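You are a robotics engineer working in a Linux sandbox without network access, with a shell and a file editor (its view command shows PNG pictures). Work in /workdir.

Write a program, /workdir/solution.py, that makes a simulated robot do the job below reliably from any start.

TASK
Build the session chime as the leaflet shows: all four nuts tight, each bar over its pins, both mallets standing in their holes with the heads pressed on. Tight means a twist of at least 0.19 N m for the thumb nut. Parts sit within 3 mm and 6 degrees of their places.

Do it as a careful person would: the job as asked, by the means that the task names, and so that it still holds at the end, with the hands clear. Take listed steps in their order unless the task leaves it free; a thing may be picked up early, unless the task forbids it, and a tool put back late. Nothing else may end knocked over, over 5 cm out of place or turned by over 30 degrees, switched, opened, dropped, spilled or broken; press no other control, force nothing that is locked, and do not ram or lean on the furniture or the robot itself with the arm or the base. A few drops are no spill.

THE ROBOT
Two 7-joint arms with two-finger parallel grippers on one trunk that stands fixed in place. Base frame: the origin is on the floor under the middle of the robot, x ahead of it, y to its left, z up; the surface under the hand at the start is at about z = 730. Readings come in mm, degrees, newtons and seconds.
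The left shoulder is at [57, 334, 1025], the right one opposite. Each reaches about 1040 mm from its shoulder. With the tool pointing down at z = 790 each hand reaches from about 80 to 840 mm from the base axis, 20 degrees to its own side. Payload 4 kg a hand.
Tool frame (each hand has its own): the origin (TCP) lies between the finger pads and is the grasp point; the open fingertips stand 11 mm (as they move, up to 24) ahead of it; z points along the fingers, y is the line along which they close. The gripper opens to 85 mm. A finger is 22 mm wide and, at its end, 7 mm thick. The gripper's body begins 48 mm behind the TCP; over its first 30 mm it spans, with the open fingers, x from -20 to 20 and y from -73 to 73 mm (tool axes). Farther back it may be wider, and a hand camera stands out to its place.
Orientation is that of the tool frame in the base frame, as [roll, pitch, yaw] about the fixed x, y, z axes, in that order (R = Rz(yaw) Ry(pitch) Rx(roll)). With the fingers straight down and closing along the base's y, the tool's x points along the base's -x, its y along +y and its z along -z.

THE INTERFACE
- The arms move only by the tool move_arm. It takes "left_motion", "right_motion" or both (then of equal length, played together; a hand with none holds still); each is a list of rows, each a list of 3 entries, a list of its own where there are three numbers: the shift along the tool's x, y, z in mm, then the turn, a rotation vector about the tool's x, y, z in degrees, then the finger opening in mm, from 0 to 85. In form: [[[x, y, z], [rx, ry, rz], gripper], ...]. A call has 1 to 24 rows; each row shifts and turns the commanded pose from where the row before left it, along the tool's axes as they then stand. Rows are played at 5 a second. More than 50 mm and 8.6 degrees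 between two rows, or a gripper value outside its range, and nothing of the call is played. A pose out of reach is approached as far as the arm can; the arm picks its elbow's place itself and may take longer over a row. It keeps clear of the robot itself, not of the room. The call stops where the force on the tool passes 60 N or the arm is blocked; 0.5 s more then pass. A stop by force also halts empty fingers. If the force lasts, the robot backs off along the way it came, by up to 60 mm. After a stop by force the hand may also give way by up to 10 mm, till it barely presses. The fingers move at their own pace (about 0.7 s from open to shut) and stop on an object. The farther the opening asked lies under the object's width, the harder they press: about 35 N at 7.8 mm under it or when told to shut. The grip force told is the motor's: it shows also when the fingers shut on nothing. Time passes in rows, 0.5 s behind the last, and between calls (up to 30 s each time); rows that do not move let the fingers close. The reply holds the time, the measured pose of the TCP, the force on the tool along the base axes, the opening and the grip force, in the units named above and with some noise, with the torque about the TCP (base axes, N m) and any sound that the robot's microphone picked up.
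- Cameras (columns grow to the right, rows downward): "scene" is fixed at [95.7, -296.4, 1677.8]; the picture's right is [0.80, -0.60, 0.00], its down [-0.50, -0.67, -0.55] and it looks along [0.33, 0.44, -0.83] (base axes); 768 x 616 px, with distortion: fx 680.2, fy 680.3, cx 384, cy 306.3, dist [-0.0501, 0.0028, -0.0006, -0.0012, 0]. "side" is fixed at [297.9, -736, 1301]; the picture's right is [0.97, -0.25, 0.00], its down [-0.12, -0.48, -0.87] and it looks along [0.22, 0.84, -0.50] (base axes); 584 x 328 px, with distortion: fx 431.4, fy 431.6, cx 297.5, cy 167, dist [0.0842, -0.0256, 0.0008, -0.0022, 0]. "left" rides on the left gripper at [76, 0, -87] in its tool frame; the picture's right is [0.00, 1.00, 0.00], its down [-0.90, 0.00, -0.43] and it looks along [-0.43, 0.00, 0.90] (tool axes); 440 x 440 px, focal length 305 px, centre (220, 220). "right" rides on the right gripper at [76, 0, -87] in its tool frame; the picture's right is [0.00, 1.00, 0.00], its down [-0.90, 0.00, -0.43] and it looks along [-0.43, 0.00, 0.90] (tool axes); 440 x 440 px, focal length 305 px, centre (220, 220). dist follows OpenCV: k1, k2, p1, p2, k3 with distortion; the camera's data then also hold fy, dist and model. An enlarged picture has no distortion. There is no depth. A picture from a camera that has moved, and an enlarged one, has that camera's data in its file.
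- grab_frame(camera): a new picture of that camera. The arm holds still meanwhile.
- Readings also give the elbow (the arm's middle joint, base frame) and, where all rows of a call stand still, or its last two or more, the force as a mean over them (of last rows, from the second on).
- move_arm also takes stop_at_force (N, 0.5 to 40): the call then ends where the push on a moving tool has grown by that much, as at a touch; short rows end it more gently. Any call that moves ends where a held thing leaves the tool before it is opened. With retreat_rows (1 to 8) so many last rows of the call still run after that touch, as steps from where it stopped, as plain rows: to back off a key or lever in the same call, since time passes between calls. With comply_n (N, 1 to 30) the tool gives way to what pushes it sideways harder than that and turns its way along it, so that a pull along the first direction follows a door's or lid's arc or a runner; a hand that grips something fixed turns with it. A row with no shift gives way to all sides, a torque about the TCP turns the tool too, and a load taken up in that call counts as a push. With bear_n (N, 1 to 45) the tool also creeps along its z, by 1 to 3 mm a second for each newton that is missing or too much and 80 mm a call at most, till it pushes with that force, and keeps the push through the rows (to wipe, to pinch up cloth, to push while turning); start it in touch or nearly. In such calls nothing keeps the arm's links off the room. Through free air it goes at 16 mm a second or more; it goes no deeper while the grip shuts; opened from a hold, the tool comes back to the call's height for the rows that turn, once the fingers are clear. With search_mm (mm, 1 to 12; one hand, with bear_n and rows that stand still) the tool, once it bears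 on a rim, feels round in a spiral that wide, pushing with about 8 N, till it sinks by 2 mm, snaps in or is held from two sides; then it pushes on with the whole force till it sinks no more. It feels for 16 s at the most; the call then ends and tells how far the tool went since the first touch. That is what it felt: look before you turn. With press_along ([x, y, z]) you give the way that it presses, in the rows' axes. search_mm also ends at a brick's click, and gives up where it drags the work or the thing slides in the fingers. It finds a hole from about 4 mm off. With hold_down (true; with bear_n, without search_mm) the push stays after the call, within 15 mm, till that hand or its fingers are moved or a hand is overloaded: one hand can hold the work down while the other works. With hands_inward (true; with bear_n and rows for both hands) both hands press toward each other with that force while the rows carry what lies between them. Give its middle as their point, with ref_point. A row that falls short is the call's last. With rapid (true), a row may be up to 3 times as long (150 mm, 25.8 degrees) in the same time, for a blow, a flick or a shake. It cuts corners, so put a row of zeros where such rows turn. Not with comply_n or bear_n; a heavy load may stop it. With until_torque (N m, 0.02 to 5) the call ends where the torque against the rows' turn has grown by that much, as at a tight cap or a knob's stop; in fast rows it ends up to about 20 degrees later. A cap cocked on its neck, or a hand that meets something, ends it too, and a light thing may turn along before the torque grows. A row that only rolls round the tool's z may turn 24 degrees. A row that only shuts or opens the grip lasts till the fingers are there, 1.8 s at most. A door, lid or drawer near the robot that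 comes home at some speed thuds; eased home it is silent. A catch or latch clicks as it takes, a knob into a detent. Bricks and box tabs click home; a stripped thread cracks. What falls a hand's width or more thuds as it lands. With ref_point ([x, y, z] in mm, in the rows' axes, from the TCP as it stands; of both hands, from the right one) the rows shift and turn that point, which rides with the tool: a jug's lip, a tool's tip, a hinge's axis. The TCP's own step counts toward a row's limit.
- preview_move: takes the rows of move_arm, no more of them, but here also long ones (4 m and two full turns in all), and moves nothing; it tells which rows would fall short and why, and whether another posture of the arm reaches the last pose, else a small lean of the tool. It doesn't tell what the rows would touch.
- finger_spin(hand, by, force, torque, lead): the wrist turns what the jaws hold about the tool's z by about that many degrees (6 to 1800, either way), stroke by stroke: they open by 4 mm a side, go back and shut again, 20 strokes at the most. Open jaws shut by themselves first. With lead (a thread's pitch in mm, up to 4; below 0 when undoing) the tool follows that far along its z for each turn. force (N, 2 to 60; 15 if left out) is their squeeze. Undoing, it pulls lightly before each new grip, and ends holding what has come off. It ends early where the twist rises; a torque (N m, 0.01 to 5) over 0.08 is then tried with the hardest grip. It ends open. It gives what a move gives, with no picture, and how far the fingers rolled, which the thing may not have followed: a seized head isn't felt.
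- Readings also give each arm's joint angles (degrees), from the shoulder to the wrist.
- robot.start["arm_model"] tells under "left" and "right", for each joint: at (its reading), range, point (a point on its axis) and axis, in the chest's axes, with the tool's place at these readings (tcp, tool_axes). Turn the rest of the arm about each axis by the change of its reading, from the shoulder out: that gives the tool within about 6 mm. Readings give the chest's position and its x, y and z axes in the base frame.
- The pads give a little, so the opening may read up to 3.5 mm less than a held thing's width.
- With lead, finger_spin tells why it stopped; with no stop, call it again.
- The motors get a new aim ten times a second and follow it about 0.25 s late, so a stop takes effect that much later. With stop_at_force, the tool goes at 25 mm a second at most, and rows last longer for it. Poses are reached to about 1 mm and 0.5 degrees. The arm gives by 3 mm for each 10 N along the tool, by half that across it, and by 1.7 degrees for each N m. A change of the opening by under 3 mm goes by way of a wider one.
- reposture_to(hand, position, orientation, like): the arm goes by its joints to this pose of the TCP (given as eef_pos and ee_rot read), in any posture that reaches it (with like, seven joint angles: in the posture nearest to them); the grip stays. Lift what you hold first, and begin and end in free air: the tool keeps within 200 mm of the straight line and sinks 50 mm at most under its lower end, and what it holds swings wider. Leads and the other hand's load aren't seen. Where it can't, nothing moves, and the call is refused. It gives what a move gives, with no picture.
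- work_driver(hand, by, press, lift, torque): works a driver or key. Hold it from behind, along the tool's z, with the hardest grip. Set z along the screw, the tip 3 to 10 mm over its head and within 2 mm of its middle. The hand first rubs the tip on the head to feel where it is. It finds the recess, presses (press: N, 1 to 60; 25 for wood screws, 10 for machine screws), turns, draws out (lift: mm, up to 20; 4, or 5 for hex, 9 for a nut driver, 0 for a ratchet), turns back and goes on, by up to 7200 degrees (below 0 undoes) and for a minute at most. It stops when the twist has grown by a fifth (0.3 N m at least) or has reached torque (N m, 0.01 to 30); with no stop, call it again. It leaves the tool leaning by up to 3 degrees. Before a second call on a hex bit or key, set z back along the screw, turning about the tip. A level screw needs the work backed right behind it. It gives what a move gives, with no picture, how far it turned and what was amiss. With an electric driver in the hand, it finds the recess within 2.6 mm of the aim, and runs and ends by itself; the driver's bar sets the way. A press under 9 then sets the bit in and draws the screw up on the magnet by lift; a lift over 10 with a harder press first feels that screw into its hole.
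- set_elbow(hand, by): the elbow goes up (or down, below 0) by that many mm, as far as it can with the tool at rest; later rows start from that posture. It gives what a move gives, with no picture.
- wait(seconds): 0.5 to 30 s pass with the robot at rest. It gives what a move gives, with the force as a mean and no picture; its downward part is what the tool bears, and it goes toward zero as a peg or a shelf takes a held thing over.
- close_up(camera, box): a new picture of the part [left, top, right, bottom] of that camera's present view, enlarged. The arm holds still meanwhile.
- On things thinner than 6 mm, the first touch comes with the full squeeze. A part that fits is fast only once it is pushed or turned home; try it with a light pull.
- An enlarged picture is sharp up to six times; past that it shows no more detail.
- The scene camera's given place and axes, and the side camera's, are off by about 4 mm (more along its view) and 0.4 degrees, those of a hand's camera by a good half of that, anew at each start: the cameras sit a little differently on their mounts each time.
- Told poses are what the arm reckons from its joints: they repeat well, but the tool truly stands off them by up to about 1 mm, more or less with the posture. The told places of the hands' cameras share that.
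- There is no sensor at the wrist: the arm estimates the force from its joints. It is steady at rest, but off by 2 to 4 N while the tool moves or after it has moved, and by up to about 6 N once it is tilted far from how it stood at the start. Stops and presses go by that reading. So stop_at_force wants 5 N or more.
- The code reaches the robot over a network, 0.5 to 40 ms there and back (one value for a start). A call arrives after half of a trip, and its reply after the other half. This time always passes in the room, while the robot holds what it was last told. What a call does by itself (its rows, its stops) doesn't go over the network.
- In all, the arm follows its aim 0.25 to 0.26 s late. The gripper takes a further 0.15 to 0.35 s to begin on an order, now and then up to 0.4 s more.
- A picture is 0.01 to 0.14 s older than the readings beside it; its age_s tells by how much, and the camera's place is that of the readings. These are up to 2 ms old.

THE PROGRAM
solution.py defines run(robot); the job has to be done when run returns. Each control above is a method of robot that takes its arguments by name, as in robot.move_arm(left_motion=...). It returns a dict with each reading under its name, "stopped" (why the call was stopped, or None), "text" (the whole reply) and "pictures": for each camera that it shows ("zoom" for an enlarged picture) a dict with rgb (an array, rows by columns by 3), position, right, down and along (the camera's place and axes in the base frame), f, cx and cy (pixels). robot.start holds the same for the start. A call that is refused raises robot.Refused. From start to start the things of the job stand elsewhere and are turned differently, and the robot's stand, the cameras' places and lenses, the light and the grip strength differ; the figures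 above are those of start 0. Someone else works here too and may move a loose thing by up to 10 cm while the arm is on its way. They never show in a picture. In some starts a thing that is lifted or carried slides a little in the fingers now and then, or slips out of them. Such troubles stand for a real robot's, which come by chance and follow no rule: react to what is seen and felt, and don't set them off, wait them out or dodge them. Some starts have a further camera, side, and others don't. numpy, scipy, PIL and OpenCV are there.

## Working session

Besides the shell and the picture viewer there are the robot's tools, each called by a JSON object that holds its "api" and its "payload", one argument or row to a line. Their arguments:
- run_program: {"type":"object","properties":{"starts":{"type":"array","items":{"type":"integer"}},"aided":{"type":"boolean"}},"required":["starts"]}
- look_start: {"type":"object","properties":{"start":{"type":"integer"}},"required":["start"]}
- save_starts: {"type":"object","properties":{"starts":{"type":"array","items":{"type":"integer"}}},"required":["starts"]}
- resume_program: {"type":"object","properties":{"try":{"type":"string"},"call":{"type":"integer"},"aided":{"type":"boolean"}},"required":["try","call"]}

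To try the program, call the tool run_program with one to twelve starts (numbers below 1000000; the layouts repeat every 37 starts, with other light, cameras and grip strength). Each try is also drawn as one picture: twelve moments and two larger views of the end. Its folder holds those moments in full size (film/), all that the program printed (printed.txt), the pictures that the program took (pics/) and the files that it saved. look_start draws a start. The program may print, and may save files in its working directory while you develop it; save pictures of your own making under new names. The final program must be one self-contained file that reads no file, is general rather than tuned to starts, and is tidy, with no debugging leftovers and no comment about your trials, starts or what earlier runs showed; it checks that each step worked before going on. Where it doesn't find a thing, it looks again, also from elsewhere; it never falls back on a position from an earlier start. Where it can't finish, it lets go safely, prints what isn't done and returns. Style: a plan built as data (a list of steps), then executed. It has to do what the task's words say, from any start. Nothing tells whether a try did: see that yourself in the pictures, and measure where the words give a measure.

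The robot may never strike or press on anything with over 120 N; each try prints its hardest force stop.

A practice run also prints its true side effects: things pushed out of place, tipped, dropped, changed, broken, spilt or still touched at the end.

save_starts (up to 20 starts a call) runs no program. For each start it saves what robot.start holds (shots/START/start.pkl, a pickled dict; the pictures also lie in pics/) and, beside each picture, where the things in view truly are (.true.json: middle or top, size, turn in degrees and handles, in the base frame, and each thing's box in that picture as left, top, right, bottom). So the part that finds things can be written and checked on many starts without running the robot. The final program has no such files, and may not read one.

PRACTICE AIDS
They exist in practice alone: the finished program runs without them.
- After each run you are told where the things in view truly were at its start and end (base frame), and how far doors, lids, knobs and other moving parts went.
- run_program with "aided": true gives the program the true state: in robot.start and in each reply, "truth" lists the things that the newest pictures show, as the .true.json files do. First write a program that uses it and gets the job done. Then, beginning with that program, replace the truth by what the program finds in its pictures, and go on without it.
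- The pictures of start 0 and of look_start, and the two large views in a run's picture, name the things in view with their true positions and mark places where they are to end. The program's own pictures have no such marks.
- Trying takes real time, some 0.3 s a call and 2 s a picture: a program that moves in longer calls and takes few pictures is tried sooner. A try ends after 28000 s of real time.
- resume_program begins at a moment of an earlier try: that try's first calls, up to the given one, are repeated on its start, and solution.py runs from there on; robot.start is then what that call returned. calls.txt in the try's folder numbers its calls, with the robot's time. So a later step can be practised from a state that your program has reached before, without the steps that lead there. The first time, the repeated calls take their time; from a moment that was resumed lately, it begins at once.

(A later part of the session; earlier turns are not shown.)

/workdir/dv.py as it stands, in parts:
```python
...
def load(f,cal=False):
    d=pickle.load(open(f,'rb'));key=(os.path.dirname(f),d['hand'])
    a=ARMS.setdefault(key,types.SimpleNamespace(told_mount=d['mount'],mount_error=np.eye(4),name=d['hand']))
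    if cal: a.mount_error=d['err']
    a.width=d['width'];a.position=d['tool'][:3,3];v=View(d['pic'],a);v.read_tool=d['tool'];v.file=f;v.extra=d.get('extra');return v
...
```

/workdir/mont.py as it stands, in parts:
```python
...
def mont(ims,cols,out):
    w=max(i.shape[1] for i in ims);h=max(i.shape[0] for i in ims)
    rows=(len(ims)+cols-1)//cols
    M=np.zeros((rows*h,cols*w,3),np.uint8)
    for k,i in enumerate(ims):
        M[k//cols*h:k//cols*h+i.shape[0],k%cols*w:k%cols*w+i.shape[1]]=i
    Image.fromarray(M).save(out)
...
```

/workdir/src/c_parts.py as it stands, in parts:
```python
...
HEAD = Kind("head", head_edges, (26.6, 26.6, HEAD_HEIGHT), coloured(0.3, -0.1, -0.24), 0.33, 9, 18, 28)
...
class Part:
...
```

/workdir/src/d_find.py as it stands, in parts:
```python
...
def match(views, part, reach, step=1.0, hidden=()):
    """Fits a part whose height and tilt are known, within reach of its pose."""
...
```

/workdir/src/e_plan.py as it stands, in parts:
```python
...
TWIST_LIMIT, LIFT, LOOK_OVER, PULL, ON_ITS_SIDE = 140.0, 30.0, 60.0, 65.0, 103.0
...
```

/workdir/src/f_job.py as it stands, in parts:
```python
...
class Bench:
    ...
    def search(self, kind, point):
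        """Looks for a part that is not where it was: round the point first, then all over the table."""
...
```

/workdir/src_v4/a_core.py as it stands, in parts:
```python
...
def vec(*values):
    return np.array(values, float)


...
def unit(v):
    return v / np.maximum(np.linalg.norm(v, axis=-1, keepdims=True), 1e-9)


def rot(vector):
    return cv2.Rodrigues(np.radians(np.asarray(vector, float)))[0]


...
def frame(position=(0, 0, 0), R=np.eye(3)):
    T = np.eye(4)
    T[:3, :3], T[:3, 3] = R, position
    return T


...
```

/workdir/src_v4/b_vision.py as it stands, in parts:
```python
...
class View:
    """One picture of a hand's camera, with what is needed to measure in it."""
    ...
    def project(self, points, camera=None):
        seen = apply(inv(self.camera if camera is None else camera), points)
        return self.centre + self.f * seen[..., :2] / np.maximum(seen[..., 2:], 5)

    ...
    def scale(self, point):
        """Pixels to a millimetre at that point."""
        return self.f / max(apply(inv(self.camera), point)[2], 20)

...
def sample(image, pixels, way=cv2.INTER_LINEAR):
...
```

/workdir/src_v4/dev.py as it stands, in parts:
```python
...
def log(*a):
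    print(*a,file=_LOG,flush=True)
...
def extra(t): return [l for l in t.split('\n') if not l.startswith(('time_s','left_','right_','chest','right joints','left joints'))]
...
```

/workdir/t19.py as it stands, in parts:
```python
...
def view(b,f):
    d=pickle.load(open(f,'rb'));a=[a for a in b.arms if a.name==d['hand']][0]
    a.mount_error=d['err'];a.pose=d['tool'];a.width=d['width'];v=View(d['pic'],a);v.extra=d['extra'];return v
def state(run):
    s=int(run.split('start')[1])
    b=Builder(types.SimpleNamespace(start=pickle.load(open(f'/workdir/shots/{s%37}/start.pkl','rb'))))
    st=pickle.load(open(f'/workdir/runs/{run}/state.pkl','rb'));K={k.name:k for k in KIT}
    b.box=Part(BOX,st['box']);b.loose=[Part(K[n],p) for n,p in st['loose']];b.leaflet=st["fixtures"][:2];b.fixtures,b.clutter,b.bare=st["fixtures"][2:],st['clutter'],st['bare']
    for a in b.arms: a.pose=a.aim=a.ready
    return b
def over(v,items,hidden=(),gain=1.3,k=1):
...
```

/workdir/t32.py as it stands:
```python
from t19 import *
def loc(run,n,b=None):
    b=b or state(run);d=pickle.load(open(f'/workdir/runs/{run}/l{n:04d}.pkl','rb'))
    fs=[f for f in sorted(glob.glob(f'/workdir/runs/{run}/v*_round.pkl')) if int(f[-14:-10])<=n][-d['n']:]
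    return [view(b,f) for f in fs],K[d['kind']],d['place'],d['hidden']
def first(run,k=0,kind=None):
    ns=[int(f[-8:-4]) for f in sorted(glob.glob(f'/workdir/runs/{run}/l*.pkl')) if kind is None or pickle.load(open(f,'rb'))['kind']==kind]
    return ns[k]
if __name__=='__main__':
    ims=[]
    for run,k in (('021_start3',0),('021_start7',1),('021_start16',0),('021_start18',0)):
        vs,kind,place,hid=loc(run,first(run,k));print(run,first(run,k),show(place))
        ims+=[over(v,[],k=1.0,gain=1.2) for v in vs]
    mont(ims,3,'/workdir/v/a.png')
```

{"api": "run_program", "payload": {
  "starts": [38,39,41,42,47,51,52,55]
}}

```text
start 38: the program ran to its end; ended at 420 s after 179 calls; force stops 0; side effects: none; picture: runs/023_start38/film.png
truly, at the start (base frame, mm): sound box middle [471.0, 42.0, 758.0], turned 95.0 degrees; pin rail middle [618.0, 105.0, 743.0], turned -74.0 degrees; pin rail middle [730.0, 101.0, 743.0], turned -88.0 degrees; red bar middle [586.0, 354.0, 747.0], turned -2.0 degrees; orange bar middle [712.0, 350.0, 747.0], turned -2.0 degrees; yellow bar middle [502.0, 357.0, 747.0], turned -2.0 degrees; green bar middle [754.0, 349.0, 747.0], turned -2.0 degrees; blue bar middle [628.0, 353.0, 747.0], turned -2.0 degrees; purple bar middle [544.0, 355.0, 747.0], turned -2.0 degrees; pink bar middle [346.0, 303.0, 733.0], turned 172.0 degrees; mallet stick middle [641.0, -168.0, 809.0], turned 85.0 degrees; mallet stick middle [691.0, -172.0, 809.0], turned 85.0 degrees; thumb nut middle [566.0, -239.0, 737.0], turned -169.0 degrees; thumb nut middle [781.0, -271.0, 737.0], turned -111.0 degrees; thumb nut middle [484.0, -345.0, 737.0], turned 159.0 degrees; thumb nut middle [402.0, -230.0, 737.0], turned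 135.0 degrees
truly, at the end (base frame, mm): 
n+ n+ n-
fitted 0 real 562 s cpu 69 elbows 352 -357 rss 407

start 39: the program ran to its end; ended at 809 s after 346 calls; force stops 0; side effects: none; picture: runs/023_start39/film.png
truly, at the start (base frame, mm): sound box middle [653.0, 30.0, 758.0], turned -89.0 degrees; pin rail middle [769.0, 7.0, 743.0], turned -90.0 degrees; pin rail middle [818.0, 53.0, 743.0], turned -87.0 degrees; red bar middle [616.0, 343.0, 747.0], turned 10.0 degrees; orange bar middle [740.0, 365.0, 747.0], turned 10.0 degrees; yellow bar middle [533.0, 329.0, 747.0], turned 10.0 degrees; green bar middle [781.0, 372.0, 747.0], turned 10.0 degrees; blue bar middle [657.0, 351.0, 747.0], turned 10.0 degrees; purple bar middle [574.0, 336.0, 747.0], turned 10.0 degrees; pink bar middle [470.0, 145.0, 733.0], turned 140.0 degrees; mallet stick middle [667.0, -254.0, 809.0], turned 87.0 degrees; mallet stick middle [717.0, -257.0, 809.0], turned 87.0 degrees; thumb nut middle [530.0, -349.0, 737.0], turned -2.0 degrees; thumb nut middle [756.0, -380.0, 737.0], turned -158.0 degrees; thumb nut middle [417.0, -63.0, 737.0], turned -171.0 degrees; thumb nut middle [525.0, 25.0, 737.0], turned -116.0 degrees
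truly, at the end (base frame, mm): sound box middle [653.0, 30.0, 758.0], turned -89.0 degrees; pin rail middle [379.0, -254.0, 740.0], turned -138.0 degrees; pin rail middle [818.0, 53.0, 743.0], turned -87.0 degrees; red bar middle [616.0, 343.0, 747.0], turned 10.0 degrees; orange bar middle [418.0, 301.0, 733.0], turned 19.0 degrees; yellow bar middle [533.0, 329.0, 747.0], turned 10.0 degrees; green bar middle [778.0, 372.0, 747.0], turned 15.0 degrees; blue bar middle [657.0, 350.0, 747.0], turned 10.0 degrees; purple bar middle [574.0, 336.0, 747.0], turned 10.0 degrees; pink bar middle [470.0, 145.0, 733.0], turned 140.0 degrees; mallet stick middle [667.0, -254.0, 809.0], turned 87.0 degrees; mallet stick middle [717.0, -257.0, 809.0], turned 87.0 degrees; thumb nut middle [530.0, -349.0, 737.0], turned -2.0 degrees; thumb nut middle [756.0, -380.0, 737.0], turned -158.0 degrees; thumb nut middle [417.0, -63.0, 737.0], turned -171.0 degrees; thumb nut middle [474.0, 88.0, 743.0], turned -141.0 degrees
n- b+ b+ h+ h+ r-
fitted 0 real 1081 s cpu 228 elbows 394 -522 rss 411

start 41: the program ran to its end; ended at 256 s after 118 calls; force stops 0; side effects: none; picture: runs/023_start41/film.png
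truly, at the start (base frame, mm): sound box middle [470.0, 9.0, 758.0], turned 172.0 degrees; pin rail middle [714.0, -53.0, 743.0], turned -85.0 degrees; pin rail middle [770.0, -29.0, 743.0], turned -89.0 degrees; red bar middle [696.0, 252.0, 747.0], turned 6.0 degrees; orange bar middle [821.0, 265.0, 747.0], turned 6.0 degrees; yellow bar middle [612.0, 243.0, 747.0], turned 6.0 degrees; green bar middle [863.0, 269.0, 747.0], turned 6.0 degrees; blue bar middle [737.0, 256.0, 747.0], turned 6.0 degrees; purple bar middle [654.0, 247.0, 747.0], turned 6.0 degrees; pink bar middle [486.0, 168.0, 733.0], turned -148.0 degrees; mallet stick middle [645.0, -316.0, 809.0], turned 86.0 degrees; mallet stick middle [695.0, -319.0, 809.0], turned 86.0 degrees; thumb nut middle [548.0, -151.0, 737.0], turned 153.0 degrees; thumb nut middle [430.0, -204.0, 737.0], turned 144.0 degrees; thumb nut middle [486.0, -269.0, 737.0], turned -38.0 degrees; thumb nut middle [590.0, -199.0, 737.0], turned -4.0 degrees
truly, at the end (base frame, mm): sound box middle [470.0, 9.0, 758.0], turned 172.0 degrees; pin rail middle [714.0, -53.0, 743.0], turned -85.0 degrees; pin rail middle [770.0, -29.0, 743.0], turned -89.0 degrees; red bar middle [696.0, 252.0, 747.0], turned 6.0 degrees; orange bar middle [821.0, 265.0, 747.0], turned 6.0 degrees; yellow bar middle [612.0, 243.0, 747.0], turned 6.0 degrees; green bar middle [863.0, 269.0, 747.0], turned 6.0 degrees; blue bar middle [737.0, 256.0, 747.0], turned 6.0 degrees; purple bar middle [654.0, 247.0, 747.0], turned 6.0 degrees; pink bar middle [486.0, 168.0, 733.0], turned -148.0 degrees; mallet stick middle [645.0, -316.0, 809.0], turned 86.0 degrees; mallet stick middle [695.0, -319.0, 809.0], turned 86.0 degrees; thumb nut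 middle [632.0, -511.0, 737.0], turned 20.0 degrees; thumb nut middle [430.0, -204.0, 737.0], turned 144.0 degrees; thumb nut middle [486.0, -269.0, 737.0], turned -38.0 degrees; thumb nut middle [590.0, -199.0, 737.0], turned -4.0 degrees
n-
fitted 0 real 352 s cpu 47 elbows 357 -499 rss 404

start 42: the program ran to its end; ended at 1997 s after 728 calls; force stops 0; side effects: none; picture: runs/023_start42/film.png
truly, at the start (base frame, mm): sound box middle [563.0, -33.0, 758.0], turned -89.0 degrees; pin rail middle [659.0, -67.0, 743.0], turned -92.0 degrees; pin rail middle [715.0, 10.0, 743.0], turned -86.0 degrees; red bar middle [568.0, 255.0, 747.0], turned 2.0 degrees; orange bar middle [694.0, 259.0, 747.0], turned 2.0 degrees; yellow bar middle [484.0, 253.0, 747.0], turned 2.0 degrees; green bar middle [736.0, 260.0, 747.0], turned 2.0 degrees; blue bar middle [610.0, 256.0, 747.0], turned 2.0 degrees; purple bar middle [526.0, 254.0, 747.0], turned 2.0 degrees; pink bar middle [827.0, 329.0, 733.0], turned -143.0 degrees; mallet stick middle [589.0, -323.0, 809.0], turned 93.0 degrees; mallet stick middle [639.0, -320.0, 809.0], turned 93.0 degrees; thumb nut middle [467.0, 14.0, 737.0], turned 158.0 degrees; thumb nut middle [351.0, -327.0, 737.0], turned 130.0 degrees; thumb nut middle [440.0, -388.0, 737.0], turned -177.0 degrees; thumb nut middle [376.0, 10.0, 737.0], turned -62.0 degrees
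truly, at the end (base frame, mm): sound box middle [563.0, -33.0, 758.0], turned -89.0 degrees; pin rail middle [336.0, 300.0, 740.0], turned -89.0 degrees; pin rail middle [715.0, 10.0, 743.0], turned -86.0 degrees; red bar middle [568.0, 255.0, 747.0], turned 2.0 degrees; orange bar middle [660.0, 390.0, 733.0], turned 75.0 degrees; yellow bar middle [484.0, 253.0, 747.0], turned 2.0 degrees; green bar middle [736.0, 260.0, 747.0], turned 2.0 degrees; blue bar middle [610.0, 256.0, 747.0], turned 2.0 degrees; purple bar middle [547.0, 142.0, 769.0], turned 41.0 degrees; pink bar middle [827.0, 329.0, 733.0], turned -143.0 degrees; mallet stick middle [682.0, -261.0, 735.0], turned -121.0 degrees; mallet stick middle [641.0, -326.0, 810.0], turned 92.0 degrees; thumb nut middle [560.0, 79.0, 746.0], turned 164.0 degrees; thumb nut middle [390.0, -240.0, 737.0], turned 122.0 degrees; thumb nut middle [440.0, -388.0, 737.0], turned -177.0 degrees; thumb nut middle [376.0, 10.0, 737.0], turned -62.0 degrees
n+ n+ n+ n+ b+ b- r- b+ s-
fitted 0 real 2651 s cpu 722 elbows 447 -442 rss 508

start 47: the program ran to its end; ended at 1313 s after 474 calls; force stops 0; side effects: none; picture: runs/023_start47/film.png
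truly, at the start (base frame, mm): sound box middle [593.0, 2.0, 758.0], turned -90.0 degrees; pin rail middle [709.0, -6.0, 743.0], turned -93.0 degrees; pin rail middle [783.0, 41.0, 743.0], turned -87.0 degrees; red bar middle [513.0, 331.0, 747.0], turned -16.0 degrees; orange bar middle [634.0, 297.0, 747.0], turned -16.0 degrees; yellow bar middle [432.0, 354.0, 747.0], turned -16.0 degrees; green bar middle [675.0, 286.0, 747.0], turned -16.0 degrees; blue bar middle [553.0, 320.0, 747.0], turned -16.0 degrees; purple bar middle [473.0, 342.0, 747.0], turned -16.0 degrees; pink bar middle [809.0, 288.0, 733.0], turned -31.0 degrees; mallet stick middle [684.0, -253.0, 809.0], turned 83.0 degrees; mallet stick middle [734.0, -260.0, 809.0], turned 83.0 degrees; thumb nut middle [573.0, -234.0, 737.0], turned 104.0 degrees; thumb nut middle [793.0, -213.0, 737.0], turned 3.0 degrees; thumb nut middle [461.0, 56.0, 737.0], turned -141.0 degrees; thumb nut middle [652.0, -329.0, 737.0], turned 179.0 degrees
truly, at the end (base frame, mm): sound box middle [593.0, 2.0, 758.0], turned -90.0 degrees; pin rail middle [419.0, -30.0, 743.0], turned -78.0 degrees; pin rail middle [783.0, 41.0, 743.0], turned -87.0 degrees; red bar middle [513.0, 331.0, 747.0], turned -16.0 degrees; orange bar middle [634.0, 298.0, 747.0], turned -16.0 degrees; yellow bar middle [432.0, 354.0, 747.0], turned -16.0 degrees; green bar middle [361.0, 181.0, 733.0], turned -90.0 degrees; blue bar middle [553.0, 320.0, 747.0], turned -16.0 degrees; purple bar middle [473.0, 342.0, 747.0], turned -16.0 degrees; pink bar middle [809.0, 288.0, 733.0], turned -31.0 degrees; mallet stick middle [613.0, -170.0, 839.0], turned 61.0 degrees; mallet stick middle [734.0, -260.0, 809.0], turned 83.0 degrees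; thumb nut middle [448.0, 150.0, 743.0], turned 63.0 degrees; thumb nut middle [793.0, -213.0, 737.0], turned 3.0 degrees; thumb nut middle [461.0, 56.0, 737.0], turned -141.0 degrees; thumb nut middle [540.0, -329.0, 737.0], turned -179.0 degrees
n- r+ r+ b+ s-
fitted 0 real 1883 s cpu 549 elbows 381 -435 rss 521

start 51: the program ran to its end; ended at 1833 s after 684 calls; force stops 0; side effects: none; picture: runs/023_start51/film.png
truly, at the start (base frame, mm): sound box middle [550.0, -42.0, 758.0], turned -103.0 degrees; pin rail middle [689.0, -77.0, 743.0], turned -92.0 degrees; pin rail middle [762.0, -53.0, 743.0], turned -97.0 degrees; red bar middle [645.0, 262.0, 747.0], turned 12.0 degrees; orange bar middle [769.0, 288.0, 747.0], turned 12.0 degrees; yellow bar middle [563.0, 244.0, 747.0], turned 12.0 degrees; green bar middle [810.0, 297.0, 747.0], turned 12.0 degrees; blue bar middle [687.0, 271.0, 747.0], turned 12.0 degrees; purple bar middle [604.0, 253.0, 747.0], turned 12.0 degrees; pink bar middle [358.0, 142.0, 733.0], turned -68.0 degrees; mallet stick middle [650.0, -284.0, 809.0], turned 93.0 degrees; mallet stick middle [700.0, -281.0, 809.0], turned 93.0 degrees; thumb nut middle [761.0, -348.0, 737.0], turned -96.0 degrees; thumb nut middle [595.0, -401.0, 737.0], turned -150.0 degrees; thumb nut middle [459.0, -381.0, 737.0], turned -132.0 degrees; thumb nut middle [869.0, -323.0, 737.0], turned 92.0 degrees
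truly, at the end (base frame, mm): sound box middle [550.0, -42.0, 758.0], turned -103.0 degrees; pin rail middle [690.0, -60.0, 743.0], turned -95.0 degrees; pin rail middle [762.0, -53.0, 743.0], turned -97.0 degrees; red bar middle [645.0, 262.0, 747.0], turned 12.0 degrees; orange bar middle [420.0, 29.0, 733.0], turned -16.0 degrees; yellow bar middle [563.0, 247.0, 747.0], turned 12.0 degrees; green bar middle [810.0, 297.0, 747.0], turned 12.0 degrees; blue bar middle [615.0, 173.0, 733.0], turned 102.0 degrees; purple bar middle [604.0, 253.0, 747.0], turned 12.0 degrees; pink bar middle [358.0, 142.0, 733.0], turned -68.0 degrees; mallet stick middle [511.0, -296.0, 736.0], turned 67.0 degrees; mallet stick middle [705.0, -278.0, 810.0], turned 93.0 degrees; thumb nut middle [555.0, -5.0, 749.0], turned 74.0 degrees; thumb nut middle [595.0, -401.0, 737.0], turned -150.0 degrees; thumb nut middle [509.0, -36.0, 773.0], turned -127.0 degrees; thumb nut middle [869.0, -323.0, 737.0], turned 92.0 degrees
n+ n+ n- b+ b+ h+ h+ r+ r+ b- s+
fitted 0 real 2513 s cpu 694 elbows 368 -476 rss 488

start 52: the program ran to its end; ended at 1311 s after 514 calls; force stops 0; side effects: none; picture: runs/023_start52/film.png
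truly, at the start (base frame, mm): sound box middle [583.0, 27.0, 758.0], turned -87.0 degrees; pin rail middle [719.0, 57.0, 743.0], turned -90.0 degrees; pin rail middle [761.0, 14.0, 743.0], turned -88.0 degrees; red bar middle [552.0, 342.0, 747.0], turned -14.0 degrees; orange bar middle [674.0, 312.0, 747.0], turned -14.0 degrees; yellow bar middle [470.0, 362.0, 747.0], turned -14.0 degrees; green bar middle [715.0, 302.0, 747.0], turned -14.0 degrees; blue bar middle [593.0, 332.0, 747.0], turned -14.0 degrees; purple bar middle [511.0, 352.0, 747.0], turned -14.0 degrees; pink bar middle [633.0, 322.0, 747.0], turned -14.0 degrees; mallet stick middle [673.0, -241.0, 809.0], turned 95.0 degrees; mallet stick middle [723.0, -237.0, 809.0], turned 95.0 degrees; thumb nut middle [399.0, -41.0, 737.0], turned 106.0 degrees; thumb nut middle [553.0, -258.0, 737.0], turned -49.0 degrees; thumb nut middle [763.0, -391.0, 737.0], turned 9.0 degrees; thumb nut middle [409.0, -109.0, 737.0], turned -151.0 degrees
truly, at the end (base frame, mm): sound box middle [583.0, 27.0, 758.0], turned -87.0 degrees; pin rail middle [450.0, 60.0, 743.0], turned -84.0 degrees; pin rail middle [761.0, 14.0, 743.0], turned -88.0 degrees; red bar middle [552.0, 342.0, 747.0], turned -14.0 degrees; orange bar middle [674.0, 312.0, 747.0], turned -14.0 degrees; yellow bar middle [470.0, 362.0, 747.0], turned -14.0 degrees; green bar middle [715.0, 302.0, 747.0], turned -14.0 degrees; blue bar middle [604.0, 309.0, 747.0], turned -2.0 degrees; purple bar middle [360.0, 210.0, 733.0], turned -31.0 degrees; pink bar middle [635.0, 322.0, 747.0], turned -11.0 degrees; mallet stick middle [497.0, -225.0, 735.0], turned -104.0 degrees; mallet stick middle [723.0, -237.0, 809.0], turned 95.0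 degrees; thumb nut middle [399.0, -41.0, 737.0], turned 106.0 degrees; thumb nut middle [553.0, -259.0, 737.0], turned -49.0 degrees; thumb nut middle [763.0, -391.0, 737.0], turned 9.0 degrees; thumb nut middle [420.0, 116.0, 743.0], turned -129.0 degrees
n+ n+ n- h- r+ r+ b+ s+
fitted 0 real 1795 s cpu 414 elbows 412 -437 rss 473

start 55: the program ran to its end; ended at 453 s after 198 calls; force stops 0; side effects: none; picture: runs/023_start55/film.png
truly, at the start (base frame, mm): sound box middle [420.0, -75.0, 758.0], turned -103.0 degrees; pin rail middle [589.0, 32.0, 743.0], turned -86.0 degrees; pin rail middle [705.0, -103.0, 743.0], turned -92.0 degrees; red bar middle [643.0, 277.0, 747.0], turned -1.0 degrees; orange bar middle [769.0, 274.0, 747.0], turned -1.0 degrees; yellow bar middle [559.0, 278.0, 747.0], turned -1.0 degrees; green bar middle [811.0, 273.0, 747.0], turned -1.0 degrees; blue bar middle [685.0, 276.0, 747.0], turned -1.0 degrees; purple bar middle [601.0, 277.0, 747.0], turned -1.0 degrees; pink bar middle [727.0, 275.0, 747.0], turned -1.0 degrees; mallet stick middle [586.0, -263.0, 809.0], turned 112.0 degrees; mallet stick middle [632.0, -244.0, 809.0], turned 112.0 degrees; thumb nut middle [629.0, -358.0, 737.0], turned -86.0 degrees; thumb nut middle [463.0, -410.0, 737.0], turned -124.0 degrees; thumb nut middle [698.0, -317.0, 737.0], turned -61.0 degrees; thumb nut middle [582.0, -176.0, 737.0], turned 94.0 degrees
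truly, at the end (base frame, mm): sound box middle [417.0, -75.0, 758.0], turned -102.0 degrees; pin rail middle [589.0, 32.0, 743.0], turned -86.0 degrees; pin rail middle [705.0, -103.0, 743.0], turned -92.0 degrees; red bar middle [643.0, 277.0, 747.0], turned -1.0 degrees; orange bar middle [769.0, 274.0, 747.0], turned -1.0 degrees; yellow bar middle [559.0, 278.0, 747.0], turned -1.0 degrees; green bar middle [811.0, 273.0, 747.0], turned -1.0 degrees; blue bar middle [685.0, 276.0, 747.0], turned -1.0 degrees; purple bar middle [601.0, 277.0, 747.0], turned -1.0 degrees; pink bar middle [727.0, 275.0, 747.0], turned -1.0 degrees; mallet stick middle [586.0, -263.0, 809.0], turned 112.0 degrees; mallet stick middle [632.0, -244.0, 809.0], turned 112.0 degrees; thumb nut middle [629.0, -358.0, 737.0], turned -86.0 degrees; thumb nut middle [463.0, -410.0, 737.0], turned -124.0 degrees; thumb nut middle [698.0, -317.0, 737.0], turned -61.0 degrees; thumb nut middle [701.0, 134.0, 743.0], turned -13.0 degrees
n+ n+ n-
fitted 0 real 611 s cpu 72 elbows 469 -357 rss 399
```

```bash
cd /workdir && cat > dg.py <<'E'
import sys,re
def dg(run,which=None,w=150):
    n=0;tr=[];cur=None
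    for l in open(f'runs/{run}/log.txt'):
        m=re.match(r'\s+#(\d+) ',l)
        if m: n=int(m.group(1));continue
        if l.startswith('DROP'): cur=[];tr.append(cur)
        if cur is None: continue
        k=l.split()[0];l=l.strip()
        rd=lambda s:re.sub(r'(-?\d+)\.\d\b',r'\1',s).replace(', ',',')
        if k=='DROP': cur.append(f'#{n} '+rd(l))
        elif k=='LOCATE': cur.append(f'#{n} LOC '+re.search(r'\d\.\d\d',l).group()+' '+re.sub(r'\s+',' ',rd(l[l.index('middle')+7:])))
        elif k=='GRIP': cur.append('GRIP '+('l ' if ' left (' in l else 'r ')+re.sub(r' skew 0| shy 0.0| off 0| roll 0| of \d+','',l[l.index('cost'):]))
        elif k in('sight','held'): cur.append(l[0]+l.split()[1])
        elif k=='SET': cur.append(f'#{n} SET '+rd(l[9:l.index('],')+1])+l[l.index('])')+2:])
        elif k=='PULL': cur.append(f'#{n} PULL')
        elif k=='NOTE': cur.append(f'#{n} !'+l.split(': ',1)[-1][:48])
        elif k=='RESULT': cur.append(l);cur=None
    return tr
if __name__=='__main__':
    for s in sys.argv[2].split(','):
        for i,t in enumerate(dg(f'{sys.argv[1]}_start{s}')):
            if len(sys.argv)>3 and not re.search(sys.argv[3],t[-1]): continue
            out=[]
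            for x in t:
                y=re.sub(r'^#\d+ ','',x)
                if out and y==re.sub(r'^#\d+ ','',out[-1]): continue
                out.append(x)
            print(s,i,' | '.join(out)[:int(sys.argv[4]) if len(sys.argv)>4 else 900])
E
python dg.py 023 38,39,41,47,51,52,55 'nut False' 800
```

```text
38 2 #125 DROP nut [398,139,817] tilt 25 | #140 LOC 0.72 [356 140 737] tilt 180 | GRIP l cost 47 tilt 40 bite 8.8 left 79 | s0.89 | s0.88 | s0.91 | h0.90 | #153 SET ([335,-145,748] left 79 tool 61 | #155 !the left arm did not get there (out of reach) | #155 SET ([335,-145,748] left 79 tool 61 | #158 !the left arm did not get there (out of reach) | #158 SET ([335,-145,748] left 79 tool 61 | #160 !the left arm did not get there (out of reach) | #160 SET ([335,-145,748] left 79 tool 61 | #162 !the left arm did not get there (out of reach) | #162 SET ([335,-145,748] left 79 tool 61 | #164 !the left arm did not get there (out of reach) | #164 SET ([335,-145,748] left 79 tool 61 | #166 !the left arm did not get there (out of reach) | #166 SET ([335,-145,748] left 79 tool 61 | #168 !the left arm did n
39 0 #63 DROP nut [509,31,820] tilt 24 | #65 !the left arm did not get there (out of reach) | #85 LOC 0.81 [538 46. 743] tilt 90 | GRIP l cost -32 tilt 22 bite 10.0 left 9 | s0.01 | #90 !the nut is not where it was | #92 !the left arm did not get there (out of reach) | RESULT nut False
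41 0 #66 DROP nut [571,-69,812] tilt 25 | #82 LOC 0.78 [ 576 -105 737] tilt 180 | GRIP r cost 47 tilt 40 bite 7.6 left 79 | s0.94 | s0.88 | s0.90 | h0.91 | #95 SET ([367,207,745] left 79 tool 61 | #98 !the right arm did not get there (out of reach) | #99 !reposture_to was refused: it found no way there; | RESULT nut False
47 0 #106 DROP nut [591,-196,817] tilt 1 | #121 LOC 0.66 [ 583 -301 737] tilt 180 | GRIP r cost 62 tilt 22 bite 7.6 left 100 | s0.84 | s0.86 | s0.92 | h0.94 | #132 SET ([456,146,746] left 98 tool 61 | #141 !the right arm did not get there (out of reach) | RESULT nut False
51 2 #243 DROP nut [510,-45,826] tilt 25 | #245 !the left arm did not get there (out of reach) | RESULT nut False
52 2 #129 DROP nut [506,-93,821] tilt 45 | #143 LOC 0.87 [ 516. -118 739] tilt 42 | #143 PULL | #149 !the nut had to be pulled into reach | #164 LOC 0.63 [ 482 -130. 736] tilt 180 | GRIP r cost 51 tilt 40 bite 6.4 left 79 | s0.91 | s0.90 | h0.91 | #175 SET ([425,115,748] left 79 tool 61 | #184 !the right arm did not get there (out of reach) | RESULT nut False
55 2 #144 DROP nut [648,122,830] tilt 47 | #157 LOC 0.85 [702 133 744. ] tilt 90 | GRIP l cost -32 tilt 34 bite 9.6 left 0 | s0.92 | s0.90 | s0.81 | h0.96 | #170 SET ([360,-330,746] left 0 tool 60 | #172 !the left arm did not get there (out of reach) | #172 SET ([360,-330,746] left 0 tool 60 | #174 !the left arm did not get there (out of reach) | #174 SET ([360,-330,746] left 0 tool 60 | #176 !the left arm did not get there (out of reach) | #176 SET ([360,-330,746] left 0 tool 60 | #178 !the left arm did not get there (out of reach) | #178 SET ([360,-330,746] left 0 tool 60 | #180 !the left arm did not get there (out of reach) | #180 SET ([360,-330,746] left 0 tool 60 | #182 !the left arm did not get there (out of reach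) | #182 SET ([360,-330,746] left 0 tool 60 | #184 !the left arm did not get
```

```bash
cd /workdir && cat cy.py | head -20; sh() { awk -v a=$2 -v b=$3 'match($0,/^  #[0-9]+/){n=substr($0,4,RLENGTH-3)+0} n>=a&&n<=b' runs/$1/log.txt | sed -e 's/ F \[[^]]*\]//' -e 's/, /,/g' | cut -c1-${4:-330}; }; sh 023_start38 153 156; echo; sh 023_start39 63 65; echo; sh 023_start47 136 141; echo; sh 023_start51 243 245
```

```text
import sys,re
run,a,b=sys.argv[1],int(sys.argv[2]),int(sys.argv[3]);w=int(sys.argv[4]) if len(sys.argv)>4 else 150
n=0
for l in open(f'/workdir/runs/{run}/log.txt'):
    m=re.match(r'\s+#(\d+) ',l)
    if m: n=int(m.group(1))
    if a<=n<=b and not l.startswith(('  way','glimpse')):
        l=l.rstrip().replace(', ',',').replace('np.float64','')
        l=re.sub(r' el \[[^]]*\] j \[[^]]*\] tw -?\d+','',l).replace("{'stop_at_force': ",'{').strip()
        print(l[:w])
  #153 l [350.9,134.5,786.6] yaw -133.4 tilt 40.0 w 24.7 el [198,71,1326] j [63,44,-3,121,56,49,17] tw -19  
held 0.90 ([0.1,0.1,-0.3],[-0.1,-0.3,0.1]) H [10.8,0.1,24.4]
SET DOWN ([335.7,-145.3,748.3],[-93.2,-33.9,-112.7]) left 79 tool 61
  way 3 z 786 margin 16
  #155 l [324.7,-91.5,786.3] yaw -1.6 tilt 55.9 w 24.7 el [22,-61,1176] j [96,68,27,73,22,74,-90] tw 103   left hand out of reach,approached as far as the arm can: row 19 (row 19: the arm would meet the other arm; short by 3.0 mm and 2.0 degrees)
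SHORT ([37.6,-48.2,39.3],[-0.9,-5.2,42.1]) ['left hand out of reach,approached as far as the arm can: row 19 (row 19: the arm would meet the other arm; short by 3.0 mm and 2.0 degrees)']
NOTE thumb nut 1: the left arm did not get there (out of reach)
SET DOWN ([335.5,-145.1,748.3],[-91.7,-35.7,-110.8]) left 79 tool 61
  way 3 z 786 margin 16
  #156 l [324.7,-91.5,786.3] yaw -1.5 tilt 56.0 w 24.7 el [53,-58,1187] j [92,67,18,72,30,77,-95] tw 103 set_elbow 

  #63 l [512.5,27.6,831.9] yaw -77.8 tilt 24.7 w 39.2 el [360,110,1221] j [37,62,-1,48,8,94,39] tw -39  
DROP nut [509.5,31.8,820.9] tilt 24
  way 3 z 1028 margin 16
  #64 l [509.7,30.1,1004.1] yaw -78.1 tilt 24.3 w 39.2 el [336,118,1261] j [38,56,4,30,4,118,44] tw -43   left hand out of reach,approached as far as the arm can: row 5 (row 5: joint 6 at its end (1 is at the shoulder); short by 24.0 mm and 1.0 degrees)
  #65 l [509.6,30.1,1004.1] yaw -78.1 tilt 24.3 w 39.2 el [336,118,1261] j [38,56,4,30,4,118,44] tw -43  
SHORT ([9.6,-4.4,21.1],[0.5,0.4,-0.0]) []
NOTE thumb nut 2: the left arm did not get there (out of reach)
  way 3 z 1022 margin 16

  #136 r [431.0,158.6,773.3] yaw -27.8 tilt 60.8 w 24.9 el [96,73,1139] j [86,74,18,62,43,72,-130] tw -135 set_elbow 
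  #137 r [431.3,158.4,751.4] yaw -27.8 tilt 60.9 w 24.9 el [97,78,1121] j [86,76,18,60,43,71,-130] tw -136 {'stop_at_force': 6} stopped in row 14 (right hand): the force on the tool changed by as much as was asked; the
  #138 r [431.3,158.4,751.4] yaw -27.8 tilt 60.9 w 36.8 el [97,78,1121] j [86,76,18,60,43,71,-130] tw -136  
  #139 r [416.4,166.2,760.8] yaw -27.7 tilt 60.9 w 36.8 el [89,78,1125] j [87,76,18,60,42,73,-130] tw -136  
  #140 r [398.9,174.9,771.7] yaw -27.7 tilt 60.9 w 44.7 el [78,77,1130] j [88,75,17,58,41,76,-129] tw -135   right hand out of reach,approached as far as the arm can: row 1 (row 1: the arm would meet the robot's body; short by 3.0 mm and 0.0 degrees)
  #141 r [399.0,174.8,771.6] yaw -27.8 tilt 60.9 w 44.7 el [79,77,1130] j [88,75,17,58,41,76,-129] tw -135  
SHORT ([0.0,0.3,29.6],[-0.0,-0.0,-0.0]) []
NOTE thumb nut 4: the right arm did not get there (out of reach)
  way 3 z 1080 margin 16

  #243 l [512.2,-50.3,838.3] yaw -43.4 tilt 24.9 w 39.6 el [336,50,1174] j [46,69,1,31,11,102,-2] tw 3  
DROP nut [510.9,-45.1,826.1] tilt 25
  way 3 z 1080 margin 16
  #244 l [479.0,-15.4,1029.4] yaw -44.0 tilt 24.6 w 39.6 el [285,74,1272] j [50,54,15,30,3,117,6] tw -2   left hand out of reach,approached as far as the arm can: row 6 (row 6: joint 6 at its end (1 is at the shoulder); short by 16.0 mm and 0.0 degrees)
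  #245 l [479.1,-15.3,1029.4] yaw -44.0 tilt 24.5 w 39.6 el [285,74,1272] j [50,54,15,30,3,117,6] tw -2  
SHORT ([-20.9,349.3,50.6],[20.2,-14.9,43.3]) []
NOTE thumb nut 2: the left arm did not get there (out of reach)
  way 3 z 1080 margin 16
```

```bash
cd /workdir && cat > lg <<'E'
#!/bin/bash
awk -v a=$2 -v b=$3 'match($0,/^  #[0-9]+/){n=substr($0,4,RLENGTH-3)+0} n>=a&&n<=b' /workdir/runs/$1/log.txt | grep -v '^SHORT' | sed -e 's/ F \[[^]]*\]//' -e 's/, /,/g' -e 's/hand out of reach,approached as far as the arm can//' -e 's/\([0-9]\)\.[0-9]\([],]\)/\1\2/g' | cut -c1-${4:-250}
E
chmod +x lg; ./lg 023_start41 95 104; python dg.py 023 39,42,47,51,52 '(bar|rail|head|stick) False' 620; python - <<'E'
import glob,re,numpy as np
for arm,s in (('l',1),('r',-1)):
    A=[]
    for f in glob.glob('/workdir/runs/0[12][82]_*/log.txt'):
        for l in open(f):
            m=re.match(r'\s+#\d+ '+arm+r' .* el (\[[^]]*\]) j (\[[^]]*\])',l)
            if m: e=eval(m.group(1));j=eval(m.group(2));A.append((np.degrees(np.arctan2(334-s*e[1],e[0]-57)),s*e[1],j[5]))
    A=np.array(A);print(arm,np.percentile(A[:,0],[50,95,99,100]).round(),np.percentile(A[:,1],[0,1,5]),A[:,2].max())
E
```

```text
  #95 r [575,-116,787] yaw -96.1 tilt 39.9 w 24.9 el [386,-303,1290] j [6,51,6,97,-66,50,-45] tw -48  
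held 0.91 ([-1,0,2],[-0,-0,0]) H [9,-0,28]
SET DOWN ([367,207,745],[105,-15,127]) left 79 tool 61
  way 3 z 837 margin 16
  #97 r [361,182,837] yaw -24.7 tilt 54.3 w 24.9 el [133,21,1244] j [79,59,-10,78,-114,-74,32] tw -144   right : row 17 (row 17: the arm would meet the other arm; short by 14.0 mm and 4.0 degrees)
  #98 r [361,182,837] yaw -24.8 tilt 54.2 w 24.9 el [133,21,1245] j [79,59,-10,78,-114,-74,32] tw -144  
NOTE thumb nut 2: the right arm did not get there (out of reach)
  #99 r [361,181,1080] yaw -24.8 tilt 54.1 w 24.9 el [122,-64,1345] j [78,41,-12,66,-120,-91,58] tw -118  
NOTE thumb nut 2: reposture_to was refused: it found no way there; nothing moved
  #101 r [360,182,1080] yaw -24.8 tilt 54.2 w 24.9 el [121,-64,1345] j [78,41,-12,66,-119,-91,58] tw -118  
NOTE thumb nut 2: reposture_to was refused: it found no way there; nothing moved
  #103 r [360,182,1080] yaw -24.8 tilt 54.2 w 24.9 el [121,-64,1345] j [78,41,-12,66,-119,-91,58] tw -118  
NOTE thumb nut 2: reposture_to was refused: it found no way there; nothing moved
39 5 #281 DROP rail [587,27,834] tilt 1 | #299 LOC 0.77 [562 21 740] tilt 90 | GRIP r cost -7 tilt 17 bite 7.0 off -18 left 29 | s0.90 | s0.89 | s0.85 | h0.86 | #313 SET ([395,-276,767] left 30 tool 61 | #322 !the right arm did not get there (out of reach) | RESULT rail False
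42 5 #392 DROP purple bar [547,111,816] tilt 31 | #394 !the left arm did not get there (out of reach) | RESULT bar False
42 6 #443 DROP rail [691,-61,839] tilt 46 | #457 LOC 0.80 [691 -68 739] tilt 90 | GRIP l cost 1 tilt 17 bite 7.0 off -18 left 29 | s0.92 | s0.94 | s0.95 | h0.96 | #472 SET ([368,299,767] left 29 tool 61 | #481 !the left arm did not get there (out of reach) | RESULT rail False
42 8 #597 DROP stick [628,-296,979] tilt 23 | #599 !the right arm did not get there (out of reach) | #612 LOC 0.76 [ 676 -268 734] tilt 90 | #612 PULL | #620 !the stick had to be pulled into reach | #634 LOC 0.77 [ 688 -269 734] tilt 90 | #634 PULL | #640 !the stick had to be pulled into reach | #654 LOC 0.75 [ 705 -277 735] tilt 90 | #654 PULL | #660 !the stick had to be pulled into reach | #674 LOC 0.74 [ 717 -285 735] tilt 89 | #674 PULL | #681 !the stick had to be pulled into reach | #695 LOC 0.72 [ 738 -297 735] tilt 90 | #695 PULL | #702 !the stick had to be pulled into reach | #715 LOC 0.74 [ 714 -277 735] tilt
47 4 #384 DROP stick [613,-169,977] tilt 1 | #396 LOC 0.51 [ 734 -259 809. ] tilt 0 | #407 LOC 0.15 [583 39 765] tilt 89 | #418 LOC 0.54 [ 575. -101 751] tilt 81 | #447 LOC 0.50 [ 734. -259 809] tilt 0 | #459 LOC 0.42 [419 -28 743] tilt 89 | #470 LOC 0.42 [427 -68 741] tilt 88 | #470 !no stick can be reached | RESULT stick False
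51 9 #506 DROP blue bar [630,160,815] tilt 25 | #508 !the left arm did not get there (out of reach) | RESULT bar False
52 3 #221 DROP head [518,-139,835] tilt 1 | #236 LOC 0.27 [490 -85 739] tilt 0 | #246 LOC 0.37 [ 635 -341. 738] tilt 0 | #255 LOC 0.31 [ 635. -339 741] tilt 0 | #284 LOC 0.33 [490 -85 738] tilt 93 | #294 LOC 0.36 [ 635 -341. 738] tilt 0 | #306 LOC 0.39 [583. 290 741] tilt 94 | #306 PULL | #317 !the head had to be pulled into reach | #334 LOC 0.38 [521 394 741] tilt 93 | #343 LOC 0.47 [522. 192 753] tilt 87 | #343 !no head can be reached | RESULT head False
l [14. 50. 57. 77.] [-1.   32.74 93.4 ] 98.0
r [19. 49. 64. 77.] [ 5. 45. 72.] 104.0
```

```bash
cd /workdir && ./lg 023_start42 473 481 200; grep -a '^stock' runs/023_start52/log.txt | tail -1 | grep -o "('head[^)]*)"; cat > t41.py <<'E'
from t32 import *
import re
def located(run,n):
    k=0
    for l in open(f'/workdir/runs/{run}/log.txt'):
        m=re.match(r'\s+#(\d+) ',l)
        if m:k=int(m.group(1))
        if l.startswith('LOCATE') and k>=n-4:
            p,r=eval(l[l.index('(['):l.index('])')+2]);return frame(p,rot(r))
def panel(run,n,size=300):
    n=min((int(f[-8:-4]) for f in glob.glob(f'/workdir/runs/{run}/l*.pkl')),key=lambda k:abs(k-n))
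    vs,kind,place,hid=loc(run,n);p=located(run,n)
    return [cv2.resize(over(v,[(kind.edges,p)],hid,gain=1.2),(size,size),interpolation=cv2.INTER_AREA) for v in (vs+vs)[:3]]
if __name__=='__main__':
    ims=[]
    for a in sys.argv[1:]:
        r,s,n=a.split(':');ims+=panel(f'{r}_start{s}',int(n))
    mont(ims,6,'/workdir/v/a.png')
E
python t41.py 023:52:236 023:52:246 023:52:143 023:52:164 023:42:612 023:52:306
```

```text
  #474 l [382,321,801] yaw -72.8 tilt 61.0 w 13.9 el [440,392,1194] j [-8,66,-3,74,-7,100,81] tw -83  
  #475 l [381,321,775] yaw -73.0 tilt 61.1 w 13.9 el [448,395,1174] j [-9,69,-3,73,-7,98,82] tw -83 {'stop_at_force': 6} 
  #476 l [381,321,775] yaw -72.8 tilt 60.9 w 16.7 el [448,393,1175] j [-8,69,-3,73,-7,98,82] tw -83  
  #477 l [398,326,775] yaw -72.7 tilt 60.9 w 16.7 el [452,395,1164] j [-9,71,-3,69,-7,101,81] tw -83  
  #478 l [411,330,782] yaw -72.8 tilt 60.9 w 16.7 el [453,392,1160] j [-8,71,-2,65,-7,104,82] tw -82  
  #479 l [454,343,807] yaw -72.7 tilt 60.9 w 45.0 el [459,397,1141] j [-9,74,-2,52,-7,115,81] tw -81  
  way 3 z 1024 margin 16
  #480 l [456,343,856] yaw -72.9 tilt 60.4 w 45.0 el [440,445,1164] j [-16,71,-22,52,4,118,70] tw -81   left : row 2 (row 2: joint 6 at its end (1 is at the shoulder); short by 23.0 mm and 1.0 degrees
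  #481 l [456,343,856] yaw -72.9 tilt 60.4 w 45.0 el [440,445,1164] j [-16,71,-22,52,4,118,70] tw -81  
NOTE rail 1: the left arm did not get there (out of reach)
  way 3 z 1080 margin 16
('head', 635, -342, 752, 0.58)
('head', 444, -306, 752, 0.5)
```

View /workdir/v/a.png

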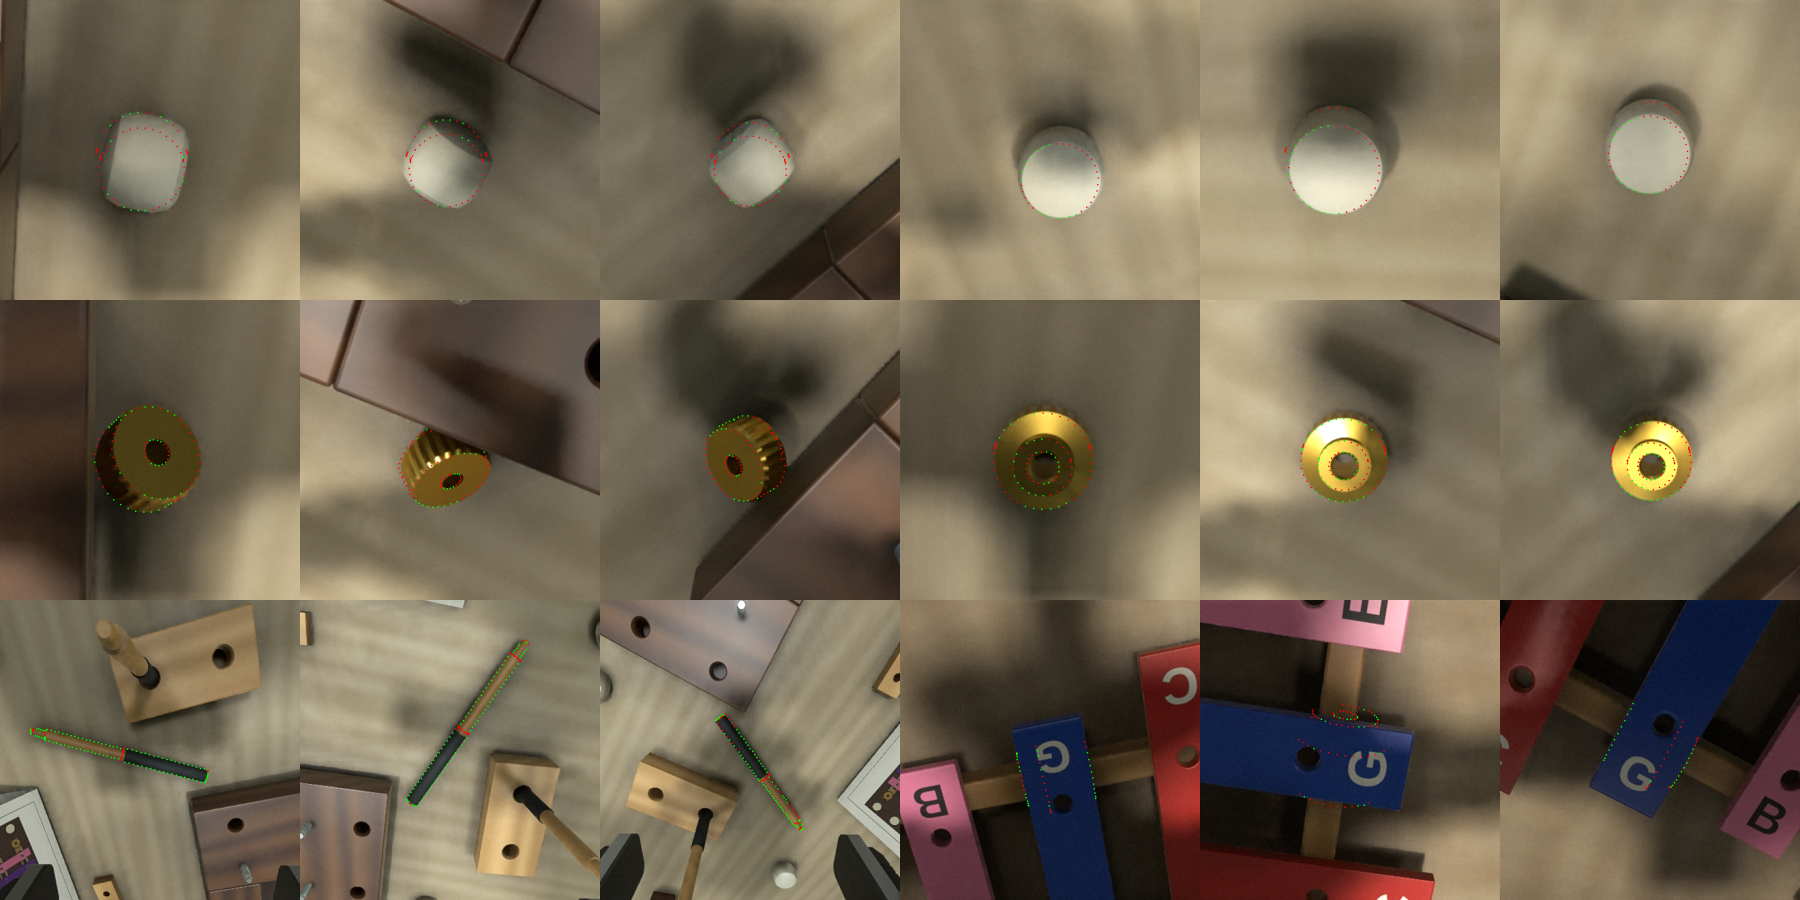

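```bash
cd /workdir && cat > t42.py <<'E'
from t32 import *
import collections
def small(v,k):
    p=dict(v.picture);n=int(round(440/k));k=440/n
    p['rgb']=cv2.resize(v.rgb,(n,n),interpolation=cv2.INTER_AREA);p['f']=v.f/k;p['cx']=p['cx']/k;p['cy']=p['cy']/k
    v.arm.pose=v.tool;v.arm.width=v.opening
    return View(p,v.arm)
R=collections.defaultdict(list)
for run in sorted(glob.glob('/workdir/runs/02[23]_*')+glob.glob('/workdir/runs/018_*')):
    run=run.split('/')[-1];b=state(run)
    for f in sorted(glob.glob(f'/workdir/runs/{run}/v*_sight.pkl')+glob.glob(f'/workdir/runs/{run}/v*_placed.pkl')):
        if pickle.load(open(f,'rb'))['extra'][0]!='head': continue
        v=view(b,f);p=v.extra[1];o=[]
        for k in (1,1.6,2.5,4):
            q,s=match([small(v,k)],Part(HEAD,p),6);o.append((s,*q[:2,3]))
        o=np.array(o);R[f[-9:-4]].append(np.r_[v.scale(p[:3,3]),o[:,0],np.linalg.norm(o[:,1:]-o[0,1:],axis=1)[1:]])
for k,A in R.items():
    A=np.array(A);print(k,len(A));print(np.percentile(A,[0,10,50,90,100],axis=0).round(2))
E
python t42.py
```

```text
sight 111
[[6.7  0.56 0.58 0.57 0.43 0.   0.   0.01]
 [6.8  0.67 0.67 0.65 0.64 0.01 0.02 0.04]
 [8.2  0.79 0.76 0.77 0.75 0.06 0.11 0.14]
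 [9.05 0.87 0.86 0.86 0.86 0.12 0.2  0.28]
 [9.8  0.91 0.89 0.9  0.9  0.3  0.49 0.82]]
laced 30
[[7.39 0.57 0.52 0.47 0.48 0.01 0.04 0.04]
 [7.45 0.61 0.6  0.57 0.55 0.02 0.06 0.08]
 [7.65 0.69 0.68 0.66 0.65 0.07 0.12 0.17]
 [8.62 0.81 0.8  0.78 0.78 0.09 0.16 0.23]
 [9.06 0.85 0.86 0.81 0.81 0.14 0.21 0.8 ]]
```

```bash
cd /workdir && cat > t43.py <<'E'
from t41 import *
ims=[]
for n in (236,284):
    n=min((int(f[-8:-4]) for f in glob.glob('/workdir/runs/023_start52/l*.pkl')),key=lambda k:abs(k-n))
    vs,kind,place,hid=loc('023_start52',n);c=located('023_start52',n)@vec(0,0,-11,1);c=vec(*c[:2],743.3)
    for v in vs[:3 if not ims else 0]:
        cam=v.camera;d=unit(c-cam[:3,3]);r=unit(np.cross(cam[:3,1],d));u=np.cross(d,r)
        x,y=np.meshgrid(np.arange(-20,20,.1),np.arange(-20,20,.1))
        im=sample(v.rgb,v.project(c+x[...,None]*r+y[...,None]*u),cv2.INTER_CUBIC);im=np.clip((im-im.mean((0,1)))*2.2+128,0,255).astype('u1')
        im[::50,::5]=im[::5,::50]=(255,0,0);ims.append(im);print(d.round(2),r.round(2))
mont(ims,3,'/workdir/v/a.png')
E
python t43.py
```

```text
[-0.04  0.27 -0.96] [-0.99 -0.17 -0.  ]
[-0.24 -0.13 -0.96] [ 0.5  -0.87 -0.  ]
[ 0.21 -0.18 -0.96] [0.65 0.76 0.  ]
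```

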